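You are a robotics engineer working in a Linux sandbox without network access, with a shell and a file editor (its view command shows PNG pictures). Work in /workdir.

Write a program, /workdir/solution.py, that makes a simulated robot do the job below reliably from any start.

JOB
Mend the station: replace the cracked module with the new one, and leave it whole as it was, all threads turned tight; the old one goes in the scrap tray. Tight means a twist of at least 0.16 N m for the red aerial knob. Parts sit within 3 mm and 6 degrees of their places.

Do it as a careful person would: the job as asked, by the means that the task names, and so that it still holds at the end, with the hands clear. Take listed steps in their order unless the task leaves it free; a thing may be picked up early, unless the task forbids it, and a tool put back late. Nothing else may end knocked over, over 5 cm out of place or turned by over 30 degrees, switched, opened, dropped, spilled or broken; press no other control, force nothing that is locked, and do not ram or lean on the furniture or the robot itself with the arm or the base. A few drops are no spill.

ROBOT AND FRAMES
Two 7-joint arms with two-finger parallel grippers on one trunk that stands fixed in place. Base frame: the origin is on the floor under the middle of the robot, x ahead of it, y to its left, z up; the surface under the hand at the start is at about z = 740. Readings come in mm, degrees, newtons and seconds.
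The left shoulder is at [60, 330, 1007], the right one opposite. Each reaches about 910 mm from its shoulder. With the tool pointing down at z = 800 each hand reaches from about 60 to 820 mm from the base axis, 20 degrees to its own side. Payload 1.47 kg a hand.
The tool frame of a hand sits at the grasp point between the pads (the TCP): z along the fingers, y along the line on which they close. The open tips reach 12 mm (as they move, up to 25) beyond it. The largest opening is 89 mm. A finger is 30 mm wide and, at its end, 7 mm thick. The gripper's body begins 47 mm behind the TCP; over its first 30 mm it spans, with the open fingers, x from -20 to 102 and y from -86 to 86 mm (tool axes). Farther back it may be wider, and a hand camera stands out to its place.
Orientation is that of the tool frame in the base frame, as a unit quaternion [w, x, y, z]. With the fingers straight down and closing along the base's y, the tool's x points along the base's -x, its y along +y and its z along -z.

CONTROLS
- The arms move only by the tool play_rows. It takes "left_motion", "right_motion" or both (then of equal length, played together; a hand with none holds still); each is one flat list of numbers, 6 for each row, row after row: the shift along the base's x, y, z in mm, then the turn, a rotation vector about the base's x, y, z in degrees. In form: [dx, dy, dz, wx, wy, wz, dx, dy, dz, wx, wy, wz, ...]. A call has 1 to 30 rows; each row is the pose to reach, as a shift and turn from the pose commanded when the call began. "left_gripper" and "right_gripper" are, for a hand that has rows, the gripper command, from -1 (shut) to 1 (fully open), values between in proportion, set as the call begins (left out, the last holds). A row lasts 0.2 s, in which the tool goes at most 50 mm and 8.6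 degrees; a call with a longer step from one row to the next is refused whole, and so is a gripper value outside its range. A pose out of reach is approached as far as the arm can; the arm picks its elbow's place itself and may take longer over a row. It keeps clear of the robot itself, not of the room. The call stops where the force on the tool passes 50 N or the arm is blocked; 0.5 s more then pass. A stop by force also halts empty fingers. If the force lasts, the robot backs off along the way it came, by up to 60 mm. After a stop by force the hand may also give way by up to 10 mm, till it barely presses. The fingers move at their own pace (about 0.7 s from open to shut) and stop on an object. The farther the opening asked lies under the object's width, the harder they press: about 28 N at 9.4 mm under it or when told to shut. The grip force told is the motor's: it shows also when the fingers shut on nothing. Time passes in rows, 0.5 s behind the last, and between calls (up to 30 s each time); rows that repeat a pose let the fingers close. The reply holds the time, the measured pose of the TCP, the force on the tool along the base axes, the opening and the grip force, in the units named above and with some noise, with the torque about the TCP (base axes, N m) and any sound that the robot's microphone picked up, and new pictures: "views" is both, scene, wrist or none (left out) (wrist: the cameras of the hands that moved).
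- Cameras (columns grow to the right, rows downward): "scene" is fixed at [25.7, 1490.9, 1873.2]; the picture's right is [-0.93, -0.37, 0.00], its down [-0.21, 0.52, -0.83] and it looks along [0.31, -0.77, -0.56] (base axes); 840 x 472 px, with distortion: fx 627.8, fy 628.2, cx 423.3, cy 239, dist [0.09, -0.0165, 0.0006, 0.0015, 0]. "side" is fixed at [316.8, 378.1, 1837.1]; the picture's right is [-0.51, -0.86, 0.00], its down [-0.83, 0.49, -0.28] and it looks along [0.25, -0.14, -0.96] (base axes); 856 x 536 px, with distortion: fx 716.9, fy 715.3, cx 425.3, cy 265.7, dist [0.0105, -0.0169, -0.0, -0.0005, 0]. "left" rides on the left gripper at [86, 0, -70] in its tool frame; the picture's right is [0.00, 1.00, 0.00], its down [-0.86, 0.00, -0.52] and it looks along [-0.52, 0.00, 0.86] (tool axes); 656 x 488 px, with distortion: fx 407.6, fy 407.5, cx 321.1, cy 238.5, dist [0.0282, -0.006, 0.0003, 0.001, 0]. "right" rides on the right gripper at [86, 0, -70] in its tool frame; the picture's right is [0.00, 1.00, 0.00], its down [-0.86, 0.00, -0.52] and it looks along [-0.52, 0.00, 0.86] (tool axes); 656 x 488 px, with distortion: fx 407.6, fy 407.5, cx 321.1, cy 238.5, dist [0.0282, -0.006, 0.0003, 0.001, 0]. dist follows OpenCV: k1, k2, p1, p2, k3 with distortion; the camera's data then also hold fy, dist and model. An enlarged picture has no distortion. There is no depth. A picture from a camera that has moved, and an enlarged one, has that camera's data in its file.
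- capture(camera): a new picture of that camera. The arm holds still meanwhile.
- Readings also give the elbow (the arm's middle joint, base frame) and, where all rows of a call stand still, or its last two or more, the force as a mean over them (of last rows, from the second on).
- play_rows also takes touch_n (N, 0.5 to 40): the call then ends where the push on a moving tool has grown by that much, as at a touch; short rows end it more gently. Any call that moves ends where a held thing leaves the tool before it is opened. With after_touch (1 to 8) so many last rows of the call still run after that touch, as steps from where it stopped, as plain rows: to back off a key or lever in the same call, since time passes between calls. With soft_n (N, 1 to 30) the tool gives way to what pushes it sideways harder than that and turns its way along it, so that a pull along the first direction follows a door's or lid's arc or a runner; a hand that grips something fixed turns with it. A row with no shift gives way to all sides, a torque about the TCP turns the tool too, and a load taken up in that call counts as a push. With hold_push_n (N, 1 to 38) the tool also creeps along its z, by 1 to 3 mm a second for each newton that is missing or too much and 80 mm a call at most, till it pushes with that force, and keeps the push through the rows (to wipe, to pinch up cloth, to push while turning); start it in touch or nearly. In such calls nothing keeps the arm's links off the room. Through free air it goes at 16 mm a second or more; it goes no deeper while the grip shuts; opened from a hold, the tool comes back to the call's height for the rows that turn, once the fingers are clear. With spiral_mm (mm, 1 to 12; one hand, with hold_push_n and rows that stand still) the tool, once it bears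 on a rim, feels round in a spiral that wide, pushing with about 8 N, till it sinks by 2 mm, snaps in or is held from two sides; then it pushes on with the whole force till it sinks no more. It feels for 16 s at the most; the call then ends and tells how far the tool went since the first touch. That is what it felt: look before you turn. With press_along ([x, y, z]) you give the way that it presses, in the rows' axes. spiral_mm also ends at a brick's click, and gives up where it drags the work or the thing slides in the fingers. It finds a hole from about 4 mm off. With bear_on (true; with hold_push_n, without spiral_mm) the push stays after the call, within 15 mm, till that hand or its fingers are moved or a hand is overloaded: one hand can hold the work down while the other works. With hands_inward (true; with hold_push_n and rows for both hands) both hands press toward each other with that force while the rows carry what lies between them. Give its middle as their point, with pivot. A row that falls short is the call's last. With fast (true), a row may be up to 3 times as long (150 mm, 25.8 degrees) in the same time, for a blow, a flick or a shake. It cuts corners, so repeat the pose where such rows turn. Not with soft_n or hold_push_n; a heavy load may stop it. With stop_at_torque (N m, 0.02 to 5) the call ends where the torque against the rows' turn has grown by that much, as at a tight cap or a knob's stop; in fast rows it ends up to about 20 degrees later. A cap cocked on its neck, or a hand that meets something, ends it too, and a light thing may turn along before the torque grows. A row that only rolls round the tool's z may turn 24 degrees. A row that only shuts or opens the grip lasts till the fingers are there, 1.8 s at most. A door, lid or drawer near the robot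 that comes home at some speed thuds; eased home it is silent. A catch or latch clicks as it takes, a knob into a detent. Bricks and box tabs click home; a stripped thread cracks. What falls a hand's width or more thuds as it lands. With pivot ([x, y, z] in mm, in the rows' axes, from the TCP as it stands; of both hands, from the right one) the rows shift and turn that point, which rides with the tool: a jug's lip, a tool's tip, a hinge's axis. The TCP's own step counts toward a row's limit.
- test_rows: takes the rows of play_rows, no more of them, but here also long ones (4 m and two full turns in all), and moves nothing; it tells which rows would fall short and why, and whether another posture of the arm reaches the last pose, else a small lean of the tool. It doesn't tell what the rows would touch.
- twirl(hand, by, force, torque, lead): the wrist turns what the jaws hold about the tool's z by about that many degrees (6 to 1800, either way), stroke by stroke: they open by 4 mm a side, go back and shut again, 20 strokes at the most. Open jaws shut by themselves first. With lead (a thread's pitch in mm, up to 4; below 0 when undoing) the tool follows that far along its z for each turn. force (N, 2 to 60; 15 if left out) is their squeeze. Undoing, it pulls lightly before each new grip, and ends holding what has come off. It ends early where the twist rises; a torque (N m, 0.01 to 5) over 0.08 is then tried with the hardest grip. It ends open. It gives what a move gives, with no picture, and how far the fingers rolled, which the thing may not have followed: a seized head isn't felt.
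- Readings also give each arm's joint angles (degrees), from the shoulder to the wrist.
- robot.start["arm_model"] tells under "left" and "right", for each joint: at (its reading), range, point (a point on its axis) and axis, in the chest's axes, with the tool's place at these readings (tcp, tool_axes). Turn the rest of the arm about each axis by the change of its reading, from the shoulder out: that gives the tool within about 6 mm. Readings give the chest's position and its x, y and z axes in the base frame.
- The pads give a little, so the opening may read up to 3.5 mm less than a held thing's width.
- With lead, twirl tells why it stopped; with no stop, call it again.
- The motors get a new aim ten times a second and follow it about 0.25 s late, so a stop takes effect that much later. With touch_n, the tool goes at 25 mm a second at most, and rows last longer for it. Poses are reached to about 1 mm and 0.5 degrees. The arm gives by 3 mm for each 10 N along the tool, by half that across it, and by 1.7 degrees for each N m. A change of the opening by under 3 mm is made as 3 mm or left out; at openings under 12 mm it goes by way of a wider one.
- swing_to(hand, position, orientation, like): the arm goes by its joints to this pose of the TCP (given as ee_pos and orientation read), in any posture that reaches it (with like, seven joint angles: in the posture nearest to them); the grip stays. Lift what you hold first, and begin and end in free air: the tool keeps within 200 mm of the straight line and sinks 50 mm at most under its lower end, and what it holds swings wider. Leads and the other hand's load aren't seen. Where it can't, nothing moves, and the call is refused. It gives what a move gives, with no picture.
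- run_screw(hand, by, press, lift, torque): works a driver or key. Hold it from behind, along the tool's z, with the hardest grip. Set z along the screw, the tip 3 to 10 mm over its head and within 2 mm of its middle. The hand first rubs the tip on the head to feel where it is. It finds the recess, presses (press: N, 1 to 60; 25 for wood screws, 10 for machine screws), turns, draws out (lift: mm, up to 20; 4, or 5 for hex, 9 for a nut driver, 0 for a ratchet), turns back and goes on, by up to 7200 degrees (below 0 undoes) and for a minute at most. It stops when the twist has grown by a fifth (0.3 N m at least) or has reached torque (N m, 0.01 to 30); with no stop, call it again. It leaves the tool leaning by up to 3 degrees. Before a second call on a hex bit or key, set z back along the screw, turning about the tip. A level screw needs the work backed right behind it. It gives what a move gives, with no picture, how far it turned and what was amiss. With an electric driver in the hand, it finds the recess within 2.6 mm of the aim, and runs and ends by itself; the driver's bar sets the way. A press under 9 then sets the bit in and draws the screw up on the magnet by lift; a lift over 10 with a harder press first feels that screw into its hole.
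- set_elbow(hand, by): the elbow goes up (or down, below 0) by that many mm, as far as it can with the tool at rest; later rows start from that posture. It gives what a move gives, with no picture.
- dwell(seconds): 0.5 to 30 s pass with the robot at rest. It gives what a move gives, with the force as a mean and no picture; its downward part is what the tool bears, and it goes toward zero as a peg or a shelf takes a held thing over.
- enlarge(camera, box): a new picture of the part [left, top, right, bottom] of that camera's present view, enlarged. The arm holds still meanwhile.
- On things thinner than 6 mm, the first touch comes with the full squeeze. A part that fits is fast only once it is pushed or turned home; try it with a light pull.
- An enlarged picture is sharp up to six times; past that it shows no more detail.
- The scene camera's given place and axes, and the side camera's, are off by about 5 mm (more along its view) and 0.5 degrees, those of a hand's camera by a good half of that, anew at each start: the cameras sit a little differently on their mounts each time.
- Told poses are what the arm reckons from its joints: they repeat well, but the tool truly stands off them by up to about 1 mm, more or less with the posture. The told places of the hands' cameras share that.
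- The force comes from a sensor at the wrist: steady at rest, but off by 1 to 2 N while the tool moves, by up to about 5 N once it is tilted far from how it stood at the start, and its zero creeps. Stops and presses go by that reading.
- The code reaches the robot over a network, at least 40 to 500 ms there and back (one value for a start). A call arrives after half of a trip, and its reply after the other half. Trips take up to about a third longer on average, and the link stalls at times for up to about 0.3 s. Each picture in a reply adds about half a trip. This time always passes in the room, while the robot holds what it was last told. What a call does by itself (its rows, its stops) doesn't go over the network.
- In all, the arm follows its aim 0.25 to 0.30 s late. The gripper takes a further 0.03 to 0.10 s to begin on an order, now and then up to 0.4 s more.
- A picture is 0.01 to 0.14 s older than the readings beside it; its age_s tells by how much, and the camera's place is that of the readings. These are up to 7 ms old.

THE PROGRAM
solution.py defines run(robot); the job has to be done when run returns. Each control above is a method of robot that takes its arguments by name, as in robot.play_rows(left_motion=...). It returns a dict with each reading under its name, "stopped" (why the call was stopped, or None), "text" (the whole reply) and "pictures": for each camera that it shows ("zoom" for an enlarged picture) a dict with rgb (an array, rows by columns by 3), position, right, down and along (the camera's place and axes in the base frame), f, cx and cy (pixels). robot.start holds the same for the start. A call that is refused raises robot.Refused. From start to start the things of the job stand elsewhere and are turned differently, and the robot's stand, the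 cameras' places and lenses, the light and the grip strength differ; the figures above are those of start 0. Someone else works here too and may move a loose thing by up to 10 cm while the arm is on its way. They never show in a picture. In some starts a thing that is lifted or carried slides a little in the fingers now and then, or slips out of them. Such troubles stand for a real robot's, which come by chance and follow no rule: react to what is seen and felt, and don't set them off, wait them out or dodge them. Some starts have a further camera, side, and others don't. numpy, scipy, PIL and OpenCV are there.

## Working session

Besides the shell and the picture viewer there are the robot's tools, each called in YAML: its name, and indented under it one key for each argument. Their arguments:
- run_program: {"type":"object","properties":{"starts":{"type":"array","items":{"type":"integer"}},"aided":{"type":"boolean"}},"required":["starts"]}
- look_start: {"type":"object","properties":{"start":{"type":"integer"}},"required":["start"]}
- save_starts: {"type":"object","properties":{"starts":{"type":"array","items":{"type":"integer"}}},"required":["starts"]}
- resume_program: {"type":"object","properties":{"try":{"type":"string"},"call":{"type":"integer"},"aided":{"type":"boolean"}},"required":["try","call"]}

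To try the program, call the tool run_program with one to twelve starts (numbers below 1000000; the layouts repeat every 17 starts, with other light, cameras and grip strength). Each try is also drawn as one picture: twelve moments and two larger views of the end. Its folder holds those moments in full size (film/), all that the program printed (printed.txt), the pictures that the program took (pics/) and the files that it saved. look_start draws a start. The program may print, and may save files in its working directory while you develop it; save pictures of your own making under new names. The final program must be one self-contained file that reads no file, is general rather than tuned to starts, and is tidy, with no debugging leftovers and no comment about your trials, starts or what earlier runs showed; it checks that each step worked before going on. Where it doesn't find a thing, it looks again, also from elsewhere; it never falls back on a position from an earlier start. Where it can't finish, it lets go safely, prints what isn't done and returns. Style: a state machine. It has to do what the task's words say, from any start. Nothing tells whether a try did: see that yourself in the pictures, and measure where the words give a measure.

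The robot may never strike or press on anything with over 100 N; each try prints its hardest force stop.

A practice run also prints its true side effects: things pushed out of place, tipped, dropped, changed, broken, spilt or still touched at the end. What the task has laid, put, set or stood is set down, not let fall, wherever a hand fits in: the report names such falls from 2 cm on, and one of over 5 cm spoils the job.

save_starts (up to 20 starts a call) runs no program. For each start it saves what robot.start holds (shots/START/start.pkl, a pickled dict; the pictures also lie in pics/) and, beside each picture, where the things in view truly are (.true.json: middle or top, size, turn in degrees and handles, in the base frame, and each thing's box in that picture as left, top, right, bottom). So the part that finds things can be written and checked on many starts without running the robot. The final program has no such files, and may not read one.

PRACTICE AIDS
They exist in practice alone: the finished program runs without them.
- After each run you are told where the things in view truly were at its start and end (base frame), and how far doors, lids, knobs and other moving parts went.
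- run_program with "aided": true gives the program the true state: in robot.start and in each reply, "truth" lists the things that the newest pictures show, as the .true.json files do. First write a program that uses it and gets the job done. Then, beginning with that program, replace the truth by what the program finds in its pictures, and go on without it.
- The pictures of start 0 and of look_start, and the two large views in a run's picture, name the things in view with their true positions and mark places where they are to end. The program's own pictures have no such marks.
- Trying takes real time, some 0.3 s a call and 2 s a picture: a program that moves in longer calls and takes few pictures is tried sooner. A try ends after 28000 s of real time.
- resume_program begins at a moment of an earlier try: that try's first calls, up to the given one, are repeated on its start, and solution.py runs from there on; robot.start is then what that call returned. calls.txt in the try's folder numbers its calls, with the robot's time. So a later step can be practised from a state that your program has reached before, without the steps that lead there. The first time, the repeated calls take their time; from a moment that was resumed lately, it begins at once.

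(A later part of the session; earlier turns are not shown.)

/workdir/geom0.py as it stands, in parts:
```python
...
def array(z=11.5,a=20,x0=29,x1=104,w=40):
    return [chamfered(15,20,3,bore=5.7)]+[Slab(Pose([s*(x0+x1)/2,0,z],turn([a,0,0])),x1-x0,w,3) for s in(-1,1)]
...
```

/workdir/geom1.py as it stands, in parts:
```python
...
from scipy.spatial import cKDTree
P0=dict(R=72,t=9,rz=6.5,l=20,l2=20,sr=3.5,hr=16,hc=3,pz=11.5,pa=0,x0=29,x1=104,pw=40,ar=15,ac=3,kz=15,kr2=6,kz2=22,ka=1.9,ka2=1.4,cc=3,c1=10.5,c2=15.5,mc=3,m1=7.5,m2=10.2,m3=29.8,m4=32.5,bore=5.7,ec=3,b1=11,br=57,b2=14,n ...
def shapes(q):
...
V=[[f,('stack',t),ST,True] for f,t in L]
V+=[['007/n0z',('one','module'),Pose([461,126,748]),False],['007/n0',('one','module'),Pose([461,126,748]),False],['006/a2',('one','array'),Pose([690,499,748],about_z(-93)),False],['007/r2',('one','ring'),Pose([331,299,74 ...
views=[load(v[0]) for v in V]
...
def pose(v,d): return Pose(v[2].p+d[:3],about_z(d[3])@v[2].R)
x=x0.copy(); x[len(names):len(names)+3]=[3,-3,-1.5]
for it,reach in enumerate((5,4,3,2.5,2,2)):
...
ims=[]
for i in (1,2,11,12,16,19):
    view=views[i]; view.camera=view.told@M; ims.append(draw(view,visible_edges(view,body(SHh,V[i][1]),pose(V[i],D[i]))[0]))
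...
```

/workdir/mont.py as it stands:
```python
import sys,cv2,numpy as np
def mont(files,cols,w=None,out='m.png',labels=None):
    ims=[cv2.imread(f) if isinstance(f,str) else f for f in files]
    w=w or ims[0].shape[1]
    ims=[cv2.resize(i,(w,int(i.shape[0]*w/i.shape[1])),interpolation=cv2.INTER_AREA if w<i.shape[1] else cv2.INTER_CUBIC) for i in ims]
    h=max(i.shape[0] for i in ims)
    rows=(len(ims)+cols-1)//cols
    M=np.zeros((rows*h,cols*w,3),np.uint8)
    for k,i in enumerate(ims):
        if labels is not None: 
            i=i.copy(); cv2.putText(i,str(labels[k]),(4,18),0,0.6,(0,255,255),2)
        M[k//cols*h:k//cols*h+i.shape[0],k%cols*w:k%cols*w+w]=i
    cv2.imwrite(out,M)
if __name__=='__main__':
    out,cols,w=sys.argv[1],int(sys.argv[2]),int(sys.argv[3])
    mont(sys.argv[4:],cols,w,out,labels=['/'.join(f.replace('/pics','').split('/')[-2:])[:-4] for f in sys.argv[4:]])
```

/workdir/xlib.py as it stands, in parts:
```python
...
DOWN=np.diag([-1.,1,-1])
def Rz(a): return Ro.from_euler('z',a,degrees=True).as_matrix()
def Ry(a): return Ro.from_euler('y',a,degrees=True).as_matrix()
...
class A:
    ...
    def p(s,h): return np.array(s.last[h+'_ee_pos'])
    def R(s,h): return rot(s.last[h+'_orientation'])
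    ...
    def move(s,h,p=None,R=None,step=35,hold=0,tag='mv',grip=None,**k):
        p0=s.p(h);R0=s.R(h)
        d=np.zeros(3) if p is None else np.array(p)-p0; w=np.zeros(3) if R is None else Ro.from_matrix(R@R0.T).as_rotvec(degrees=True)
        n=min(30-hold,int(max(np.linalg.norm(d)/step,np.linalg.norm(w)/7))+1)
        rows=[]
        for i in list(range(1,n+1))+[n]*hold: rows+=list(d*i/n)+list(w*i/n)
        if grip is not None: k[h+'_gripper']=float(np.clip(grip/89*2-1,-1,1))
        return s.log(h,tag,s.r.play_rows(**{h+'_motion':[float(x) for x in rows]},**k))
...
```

View /workdir/v/a.png

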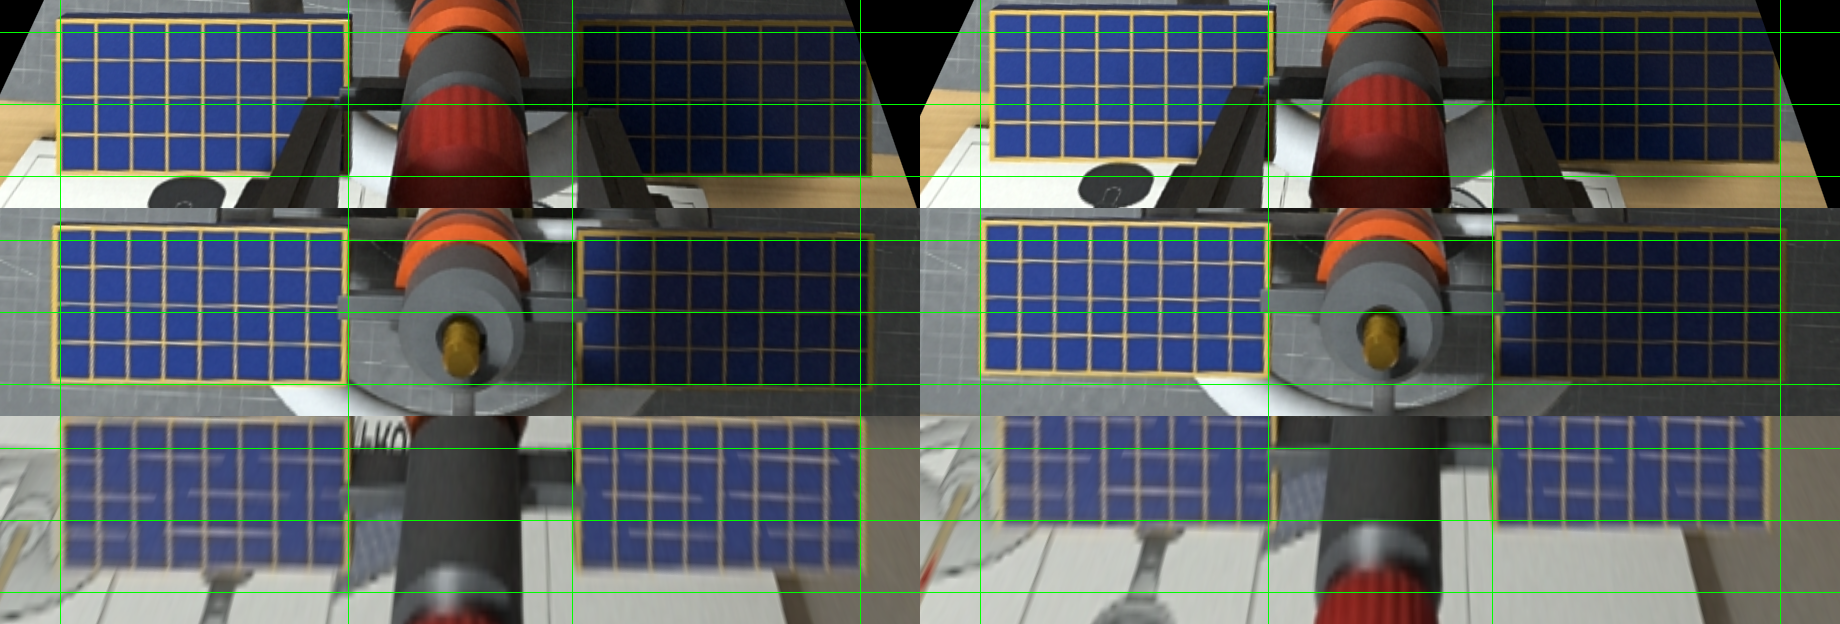

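```bash
cd /workdir; sed -i "s/R=72,t=9,rz=6.5,l=20,l2=20/R=72,t=9,rz=9,l=15,l2=25/; s/pz=11.5/pz=5.5/; s/kz=15,kr2=6,/kz=14,kr2=5.6,/; s/Pose(\[331,299,743\]/Pose([331,299,740]/; s/\[3,-3,-1.5\]/[2.55,-2.5,-1.6]/; s/for i in (1,2,11,12,16,19)/for i in (1,12,19)/; s/b1=11,br=57,b2=14/b1=12,br=57,b2=14/" geom1.py; python3 geom1.py | tail -6
```

```text
5 0.4102523326873877 [ 2.55 -2.5  -1.55  0.25 -0.14  0.23]
{'R': 71.84, 't': 8.9, 'rz': 8.88, 'l': 17.74, 'l2': 39.9, 'sr': 3.47, 'hr': 15.98, 'hc': 3.04, 'pz': 5.56, 'pa': -0.47, 'x0': 29.07, 'x1': 104.3, 'pw': 40.26, 'ar': 15.0, 'ac': 3.0, 'kz': 14.0, 'kr2': 6.36, 'kz2': 20.4, 'ka': 1.93, 'ka2': 1.34, 'cc': 3.06, 'c1': 11.1, 'c2': 14.98, 'mc': 3.02, 'm1': 7.67, 'm2': 10.31, 'm3': 29.46, 'm4': 32.13, 'bore': 5.92, 'ec': 2.98, 'b1': 11.88, 'br': 59.41, 'b2': 12.99, 'n1': 11.99, 'n2': 8.89, 'rr': 3.75, 'rt': 2.94, 'rc': 181.95}
[[-0.03  0.09  0.02  0.05  0.16  0.17  0.01 -0.12 -0.06  0.63  0.44 -0.09 -0.08  0.05  0.36  0.21  0.64  0.51 -0.38  0.65  0.38  0.21]
 [-0.12 -0.64 -0.01 -0.05 -0.21 -0.07 -0.38  0.07 -0.17 -0.19 -0.02  0.03  0.13 -0.03  0.19  0.02  0.15  0.11 -0.05  0.21  0.07 -0.05]
 [-0.08  0.01  0.02  0.03  0.05 -0.03 -0.02 -0.16 -0.02  0.1   0.03 -0.17 -0.16 -0.   -0.    0.01  0.06  0.02  0.    0.1   0.01  0.01]
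 [-0.05  0.08 -0.   -0.05  0.35 -0.03  0.44  0.06  0.01  0.25  0.24  0.03  0.08 -0.    0.18  0.06 -0.   -0.   -1.65  0.42 -0.    0.  ]]
```

View /workdir/v/a.png

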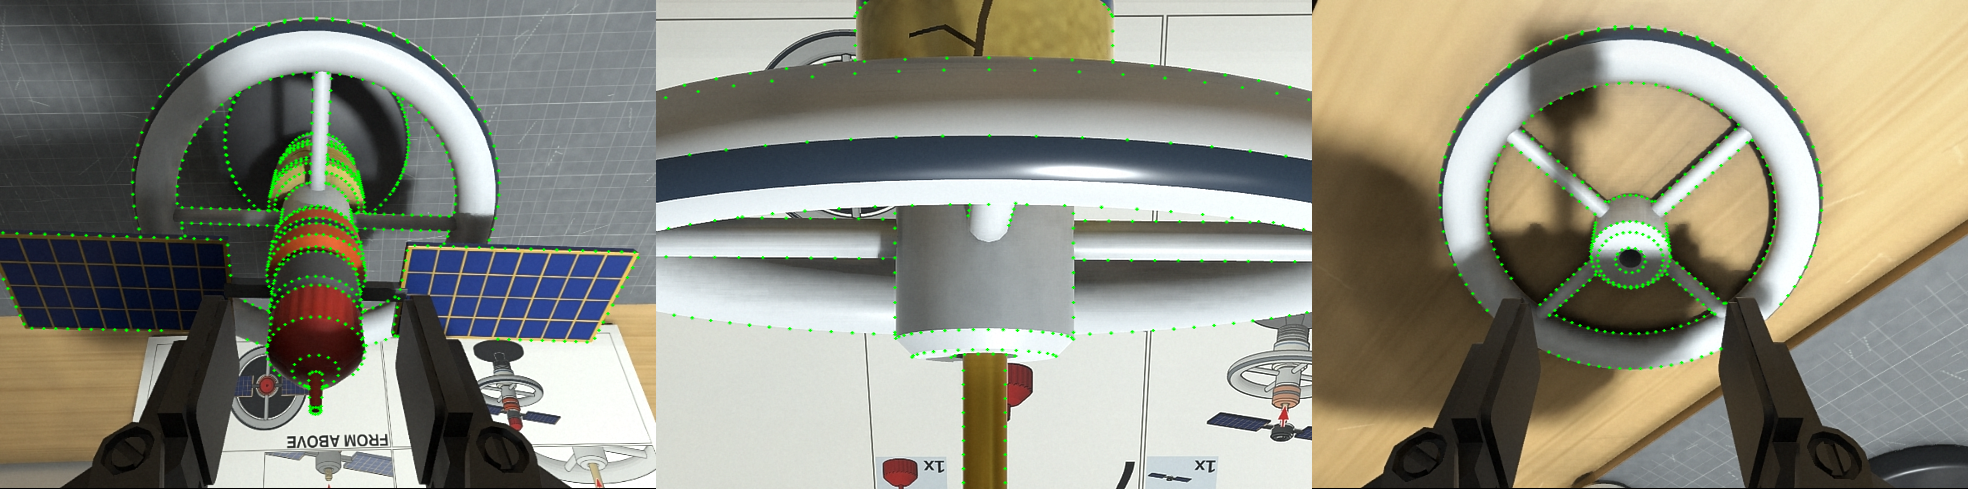

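```bash
cd /workdir
cat xlib.py - > solution.py <<'E'
def run(robot):
    a=A(robot); h='left'; S=np.array([705,106,0.]); Z=np.array([0,0,1.])
    a.move('right',[260,-380,1150],DOWN)
    def test(p,R):
        d=np.array(p)-a.p(h); w=Ro.from_matrix(R@a.R(h).T).as_rotvec(degrees=True)
        r=robot.test_rows(left_motion=[float(x) for x in list(d)+list(w)]); print('TEST',p,{k:v for k,v in r.items()})
    test([705,106,950],Rz(-60)@DOWN); test([705,106,1000],Rz(-60)@DOWN)
    a.move(h,[600,140,1030],Rz(-60)@DOWN)
    for z in (1040,1010,990,980):
        a.move(h,[600,140,z],Rz(-60)@DOWN,tag='x')
        a.move(h,[690,111,z],Rz(-60)@DOWN,tag='x')
        a.move(h,[720,101,z],Rz(-60)@DOWN,step=4,tag='far'); p=a.p(h); print('   r',np.hypot(p[0]-60,p[1]-330),np.hypot(np.hypot(p[0]-60,p[1]-330)-76,p[2]+247-1007),a.last['left_joint angles'])
    a.move(h,[600,140,1030],Rz(-60)@DOWN)
    test([716,-242,790],Rz(-40)@Ry(-35)@DOWN); test([621,-181,790],Rz(-42)@Ry(-35)@DOWN); test([435,-146,790],Rz(-50)@DOWN); test([435,-146,790],Rz(0)@DOWN)
E
```

```text
(no output)
```

run_program:
  starts: [7]

```text
start 7: the program ran to its end; ended at 21 s after 21 calls; force stops 0; side effects: none; picture: runs/011_start7/film.png
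truly, at the start (base frame, mm): station stand middle [705.0, 106.0, 840.0], turned -106.0 degrees; engine module middle [705.0, 106.0, 795.0], turned -106.0 degrees; new module middle [606.0, -136.0, 768.0], turned -14.0 degrees; habitat ring middle [705.0, 106.0, 859.0], turned -106.0 degrees; crew module middle [705.0, 106.0, 889.0], turned -106.0 degrees; solar array middle [705.0, 106.0, 912.0], turned -106.0 degrees; red aerial knob middle [705.0, 106.0, 938.0], turned -106.0 degrees; cracked module middle [705.0, 106.0, 826.0], turned -106.0 degrees; scrap tray top [716.0, -242.0, 752.0], turned -87.0 degrees
truly, at the end (base frame, mm): station stand middle [705.0, 106.0, 840.0], turned -106.0 degrees; engine module middle [705.0, 106.0, 795.0], turned -106.0 degrees; new module middle [606.0, -136.0, 768.0], turned -14.0 degrees; habitat ring middle [705.0, 106.0, 859.0], turned -106.0 degrees; crew module middle [705.0, 106.0, 889.0], turned -106.0 degrees; solar array middle [705.0, 106.0, 912.0], turned -106.0 degrees; red aerial knob middle [705.0, 106.0, 938.0], turned -106.0 degrees; cracked module middle [705.0, 106.0, 826.0], turned -106.0 degrees; scrap tray top [716.0, -242.0, 752.0], turned -87.0 degrees; station board middle [738.0, 49.0, 744.0], turned -87.0 degrees
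8.8 0.1 j7 -175.3  ['left hand out of reach, approached as far as the arm can: row 1 (row 1: joint 7 at its end']
x t 17.2 left [590.9, 145.2, 1025.7] [ -0.97   0.15 -53.75] F [0.3, 0.0, 0.1] T [-0.01, 0.05, 0.0] w 88.8 0.0 j7 -175.3  ['left hand out of reach, approached as far as the arm can: row 1 (row 1: joint 7 at its end']
far t 18.4 left [591.1, 145.6, 1024.7] [ -0.97   0.15 -53.75] F [-0.1, -0.2, 0.0] T [0.02, 0.0, 0.0] w 88.8 0.1 j7 -175.4  ['left hand out of reach, approached as far as the arm can: row 1 (row 1: joint 7 at its end']
   r 562.2015385962583 553.5865118781064 [156.2, -83.0, -55.2, 79.0, -88.0, 125.3, -175.4]
mv t 19.4 left [591.8, 145.6, 1024.6] [ -0.97   0.15 -53.75] F [-0.1, 0.2, 0.0] T [-0.02, 0.0, 0.0] w 88.8 0.1 j7 -175.5  ['left hand out of reach, approached as far as the arm can: row 1 (row 1: joint 7 at its end']
TEST [716, -242, 790] {'stopped': None, 'text': 'left hand would fall short: row 1 (row 1: joint 1 at its end (1 is at the shoulder); short by 173.0 mm and 14.0 degrees; no clear posture reaches the last pose from here)', 'left hand would fall short': 'row 1 (row 1: joint 1 at its end (1 is at the shoulder); short by 173.0 mm and 14.0 degrees; no clear posture reaches the last pose from here)', 'pictures': {}}
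TEST [621, -181, 790] {'stopped': None, 'text': 'left hand would fall short: row 1 (row 1: joint 1 at its end (1 is at the shoulder); short by 10.0 mm and 1.0 degrees; another posture of the arm reaches the last pose)', 'left hand would fall short': 'row 1 (row 1: joint 1 at its end (1 is at the shoulder); short by 10.0 mm and 1.0 degrees; another posture of the arm reaches the last pose)', 'pictures': {}}
TEST [435, -146, 790] {'stopped': None, 'text': 'left hand would fall short: row 1 (row 1: joint 1 at its end (1 is at the shoulder); short by 47.0 mm and 0.0 degrees; another posture of the arm reaches the last pose)', 'left hand would fall short': 'row 1 (row 1: joint 1 at its end (1 is at the shoulder); short by 47.0 mm and 0.0 degrees; another posture of the arm reaches the last pose)', 'pictures': {}}
TEST [435, -146, 790] {'stopped': None, 'text': 'left hand would fall short: row 1 (row 1: joint 1 at its end (1 is at the shoulder); short by 45.0 mm and 6.0 degrees; another posture of the arm reaches the last pose)', 'left hand would fall short': 'row 1 (row 1: joint 1 at its end (1 is at the shoulder); short by 45.0 mm and 6.0 degrees; another posture of the arm reaches the last pose)', 'pictures': {}}
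```

```bash
cd /workdir; R=$(ls -d runs/*|tail -1); grep -E "^(TEST)" $R/printed.txt | cut -c1-420|head -2;  grep -E "^(far|   r)" $R/printed.txt | cut -c1-250|head -4
```

```text
TEST [705, 106, 950] {'stopped': None, 'text': 'left hand would fall short: row 1 (row 1: joint 7 at its end (1 is at the shoulder); short by 81.0 mm and 12.0 degrees; another posture of the arm reaches the last pose)', 'left hand would fall short': 'row 1 (row 1: joint 7 at its end (1 is at the shoulder); short by 81.0 mm and 12.0 degrees; another posture of the arm reaches the last pose)', 'pictures': {}}
TEST [705, 106, 1000] {'stopped': None, 'text': 'left hand would fall short: row 1 (row 1: joint 7 at its end (1 is at the shoulder); short by 83.0 mm and 13.0 degrees; no clear posture reaches the last pose from here; it does with the tool turned by [-4.0, -14.0, 0.0] degrees about the base axes)', 'left hand would fall short': 'row 1 (row 1: joint 7 at its end (1 is at the shoulder); short by 83.0 mm and 13.0 degre
far t 9.0 left [584.5, 142.8, 1037.6] [ -0.46  -0.11 -54.67] F [0.4, 0.2, 0.1] T [-0.03, 0.08, 0.0] w 88.8 0.1 j7 -175.6  ['left hand out of reach, approached as far as the arm can: row 2 (row 2: joint 7 at its end']
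   r 556.9058178902426 555.2766568843707 [160.6, -86.8, -47.3, 79.0, -95.1, 132.3, -175.6]
far t 12.1 left [587.2, 144.0, 1033.8] [ -0.46  -0.11 -54.16] F [0.3, 0.2, -0.1] T [-0.04, 0.05, 0.0] w 88.8 0.1 j7 -175.3  ['left hand out of reach, approached as far as the arm can: row 1 (row 1: joint 7 at its end']
   r 559.0490497264083 555.2502358771097 [156.5, -82.4, -54.5, 79.1, -87.9, 126.1, -175.3]
```

```bash
cd /workdir; ls; cat src/a_head.py src/b_shapes.py
```

```text
dev_geom.py
geom.pkl
geom0.py
geom1.py
geom2.py
mont.py
pics
runs
shots
solution.py
src
start0
summ.py
v
xlib.py
"""Mend the model space station: swap the cracked module for the new one.

The parts are threaded on the rod of a stand and clamped by the red aerial knob.  The left hand
unscrews the knob, lifts the parts off and parks them, scraps the cracked module, threads the new
one and the parked parts back on, and screws the knob tight.  The right hand helps where the left
one cannot reach.  Things are found by fitting their outlines to the pictures of the hand cameras.
All lengths are in mm, angles in degrees, forces in N.
"""
from collections import namedtuple

import cv2
import numpy as np
from scipy.spatial.transform import Rotation

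UP = np.array([0.0, 0.0, 1.0])
TABLE_Z = 740.0
BOARD_SIZE = (800.0, 320.0)
BOARD_THICKNESS = 8.0


# ----------------------------------------------------------------------------- geometry

def turn(vector):
    """The rotation matrix of a rotation vector."""
    return Rotation.from_rotvec(np.asarray(vector, float), degrees=True).as_matrix()


def turn_vector(matrix):
    return Rotation.from_matrix(matrix).as_rotvec(degrees=True)


def about_z(angle):
    return turn(angle * UP)


def unit(v):
    return v / np.maximum(np.linalg.norm(v, axis=-1, keepdims=True), 1e-9)


def wrap(angle, period=360.0):
    return (angle + period / 2) % period - period / 2


def bearing(v):
    return float(np.degrees(np.arctan2(v[1], v[0])))


def apart(a, b):
    """The distance of two points as seen from above."""
    return float(np.hypot(a[0] - b[0], a[1] - b[1]))


def leaning_to(axis):
    """The shortest rotation that takes the vertical to this axis."""
    side = np.cross(UP, axis)
    return turn(unit(side) * np.degrees(np.arctan2(np.linalg.norm(side), axis[2])))


class Pose:
    """A frame: its origin p, and its axes as the columns of R."""

    def __init__(self, p, R=None):
        self.p = np.array(p, float)
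        self.R = np.eye(3) if R is None else np.array(R, float)

    def __matmul__(self, other):
        return Pose(self.outer(other.p), self.R @ other.R)

    def inverse(self):
        return Pose(-self.R.T @ self.p, self.R.T)

    def outer(self, points):
        return np.asarray(points) @ self.R.T + self.p

    def inner(self, points):
        return (np.asarray(points) - self.p) @ self.R

    def shifted(self, shift):
        return Pose(self.p + shift, self.R)

    def raised(self, height):
        return self.shifted(height * UP)

    def at_height(self, z):
        return self.raised(z - self.p[2])

    @property
    def yaw(self):
        return bearing(self.R[:, 0])

    @property
    def lean(self):
        return float(np.degrees(np.arccos(np.clip(self.R[2, 2], -1, 1))))


# ----------------------------------------------------------------------------- shapes
# A shape gives the edges that an eye would see on it (points and tangents, in its own frame),
# and tells which points lie inside it, so that hidden edges can be left out.

def line_points(a, b, spacing):
    a, b = np.asarray(a, float), np.asarray(b, float)
    n = max(2, int(np.linalg.norm(b - a) / spacing))
    return a + np.outer((np.arange(n) + 0.5) / n, b - a), np.tile(unit(b - a), (n, 1))


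def circle_directions(radius, spacing):
    angles = np.linspace(0, 2 * np.pi, max(12, int(2 * np.pi * radius / spacing)), endpoint=False)
    radial = np.stack([np.cos(angles), np.sin(angles), 0 * angles], 1)
    return radial, np.cross(UP, radial)


class Turned:
    """A solid of revolution: (radius, z) from foot to top, painted lines on its side, a bore."""

    def __init__(self, profile, lines=(), bore=None, spacing=2.5, frame=None):
        self.profile = np.array(profile, float)
        self.spacing, self.frame = spacing, frame or Pose([0, 0, 0])
        steps = np.diff(self.profile, axis=0)
        normals = [(0, -1), *unit(np.stack([steps[:, 1], -steps[:, 0]], 1)), (0, 1)]
        self.circles = [(r, z, normals[i:i + 2]) for i, (r, z) in enumerate(self.profile)]
        self.circles += [(self.radius_at(z), z, [(1, 0)]) for z in lines]
        if bore:
            self.circles += [(bore, self.profile[0, 1], [(0, -1)]), (bore, self.profile[-1, 1], [(0, 1)])]

    def radius_at(self, z):
        return np.interp(z, self.profile[:, 1], self.profile[:, 0], left=0, right=0)

    def edges(self, eye):
        eye, found = self.frame.inner(eye), []
        for r, z, normals in self.circles:
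            radial, tangents = circle_directions(r, self.spacing)
            points = r * radial + z * UP
            sight = unit(eye - points)
            facing = np.max([np.sum((nr * radial + nz * UP) * sight, 1) for nr, nz in normals], 0) > 0.1
            found.append((points[facing], tangents[facing]))
        for (r0, z0), (r1, z1) in zip(self.profile, self.profile[1:]):
            cosine = (r0 + (r1 - r0) / (z1 - z0) * (eye[2] - z0)) / max(np.hypot(eye[0], eye[1]), 1e-6)
            if abs(cosine) < 1 and z1 - z0 > 3.5:
                for angle in np.arctan2(eye[1], eye[0]) + np.array([-1, 1]) * np.arccos(cosine):
                    radial = np.array([np.cos(angle), np.sin(angle), 0])
                    found.append(line_points(r0 * radial + z0 * UP, r1 * radial + z1 * UP, self.spacing))
        return [(self.frame.outer(p), t @ self.frame.R.T) for p, t in found]

    def holds(self, points):
        p = self.frame.inner(points)
        return np.hypot(p[..., 0], p[..., 1]) < self.radius_at(p[..., 2]) - 0.3


class Torus:
    """A ring round the z axis, with painted lines at given angles above its outer equator."""

    def __init__(self, radius, tube, z, lines=(), spacing=5.0):
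        self.radius, self.tube, self.z, self.lines, self.spacing = radius, tube, z, lines, spacing

    def edges(self, eye):
        radial, tangents = circle_directions(self.radius, self.spacing)
        middles = self.radius * radial + self.z * UP
        out, up = np.sum((eye - middles) * radial, 1), eye[2] - self.z
        toward = np.arctan2(up, out)
        spread = np.arccos(np.clip(self.tube / np.hypot(out, up), -1, 1))
        found = []
        for angles in [toward + spread, toward - spread, *(np.radians(a) + 0 * toward for a in self.lines)]:
            normals = np.cos(angles)[:, None] * radial + np.sin(angles)[:, None] * UP
            points = middles + self.tube * normals
            seen = np.sum(normals * unit(eye - points), 1) > (-1 if len(found) < 2 else 0.25)
            found.append((points[seen], unit(np.roll(points, -1, 0) - np.roll(points, 1, 0))[seen]))
        return found

    def holds(self, p):
        return np.hypot(np.hypot(p[..., 0], p[..., 1]) - self.radius, p[..., 2] - self.z) < self.tube - 0.3


class Slab:
    """A box that hangs under its top face; of its edges, those of the face in view are used."""

    def __init__(self, frame, length, width, depth, spacing=4.0):
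        self.frame, self.half, self.depth, self.spacing = frame, np.array([length, width]) / 2, depth, spacing

    def edges(self, eye):
        z = 0 if self.frame.inner(eye)[2] > 0 else -self.depth
        corners = self.frame.outer([[*(self.half * s), z] for s in ([1, 1], [-1, 1], [-1, -1], [1, -1])])
        return [line_points(a, b, self.spacing) for a, b in zip(corners, np.roll(corners, 1, 0))]

    def holds(self, points):
        p = self.frame.inner(points)
        return np.all(np.abs(p[..., :2]) < self.half - 0.3, -1) & (p[..., 2] < -0.3) & (p[..., 2] > -self.depth)


def chamfered(radius, height, chamfer, **more):
    return Turned([(radius - chamfer, 0), (radius, chamfer), (radius, height - chamfer), (radius - chamfer, height)],
                  **more)
```

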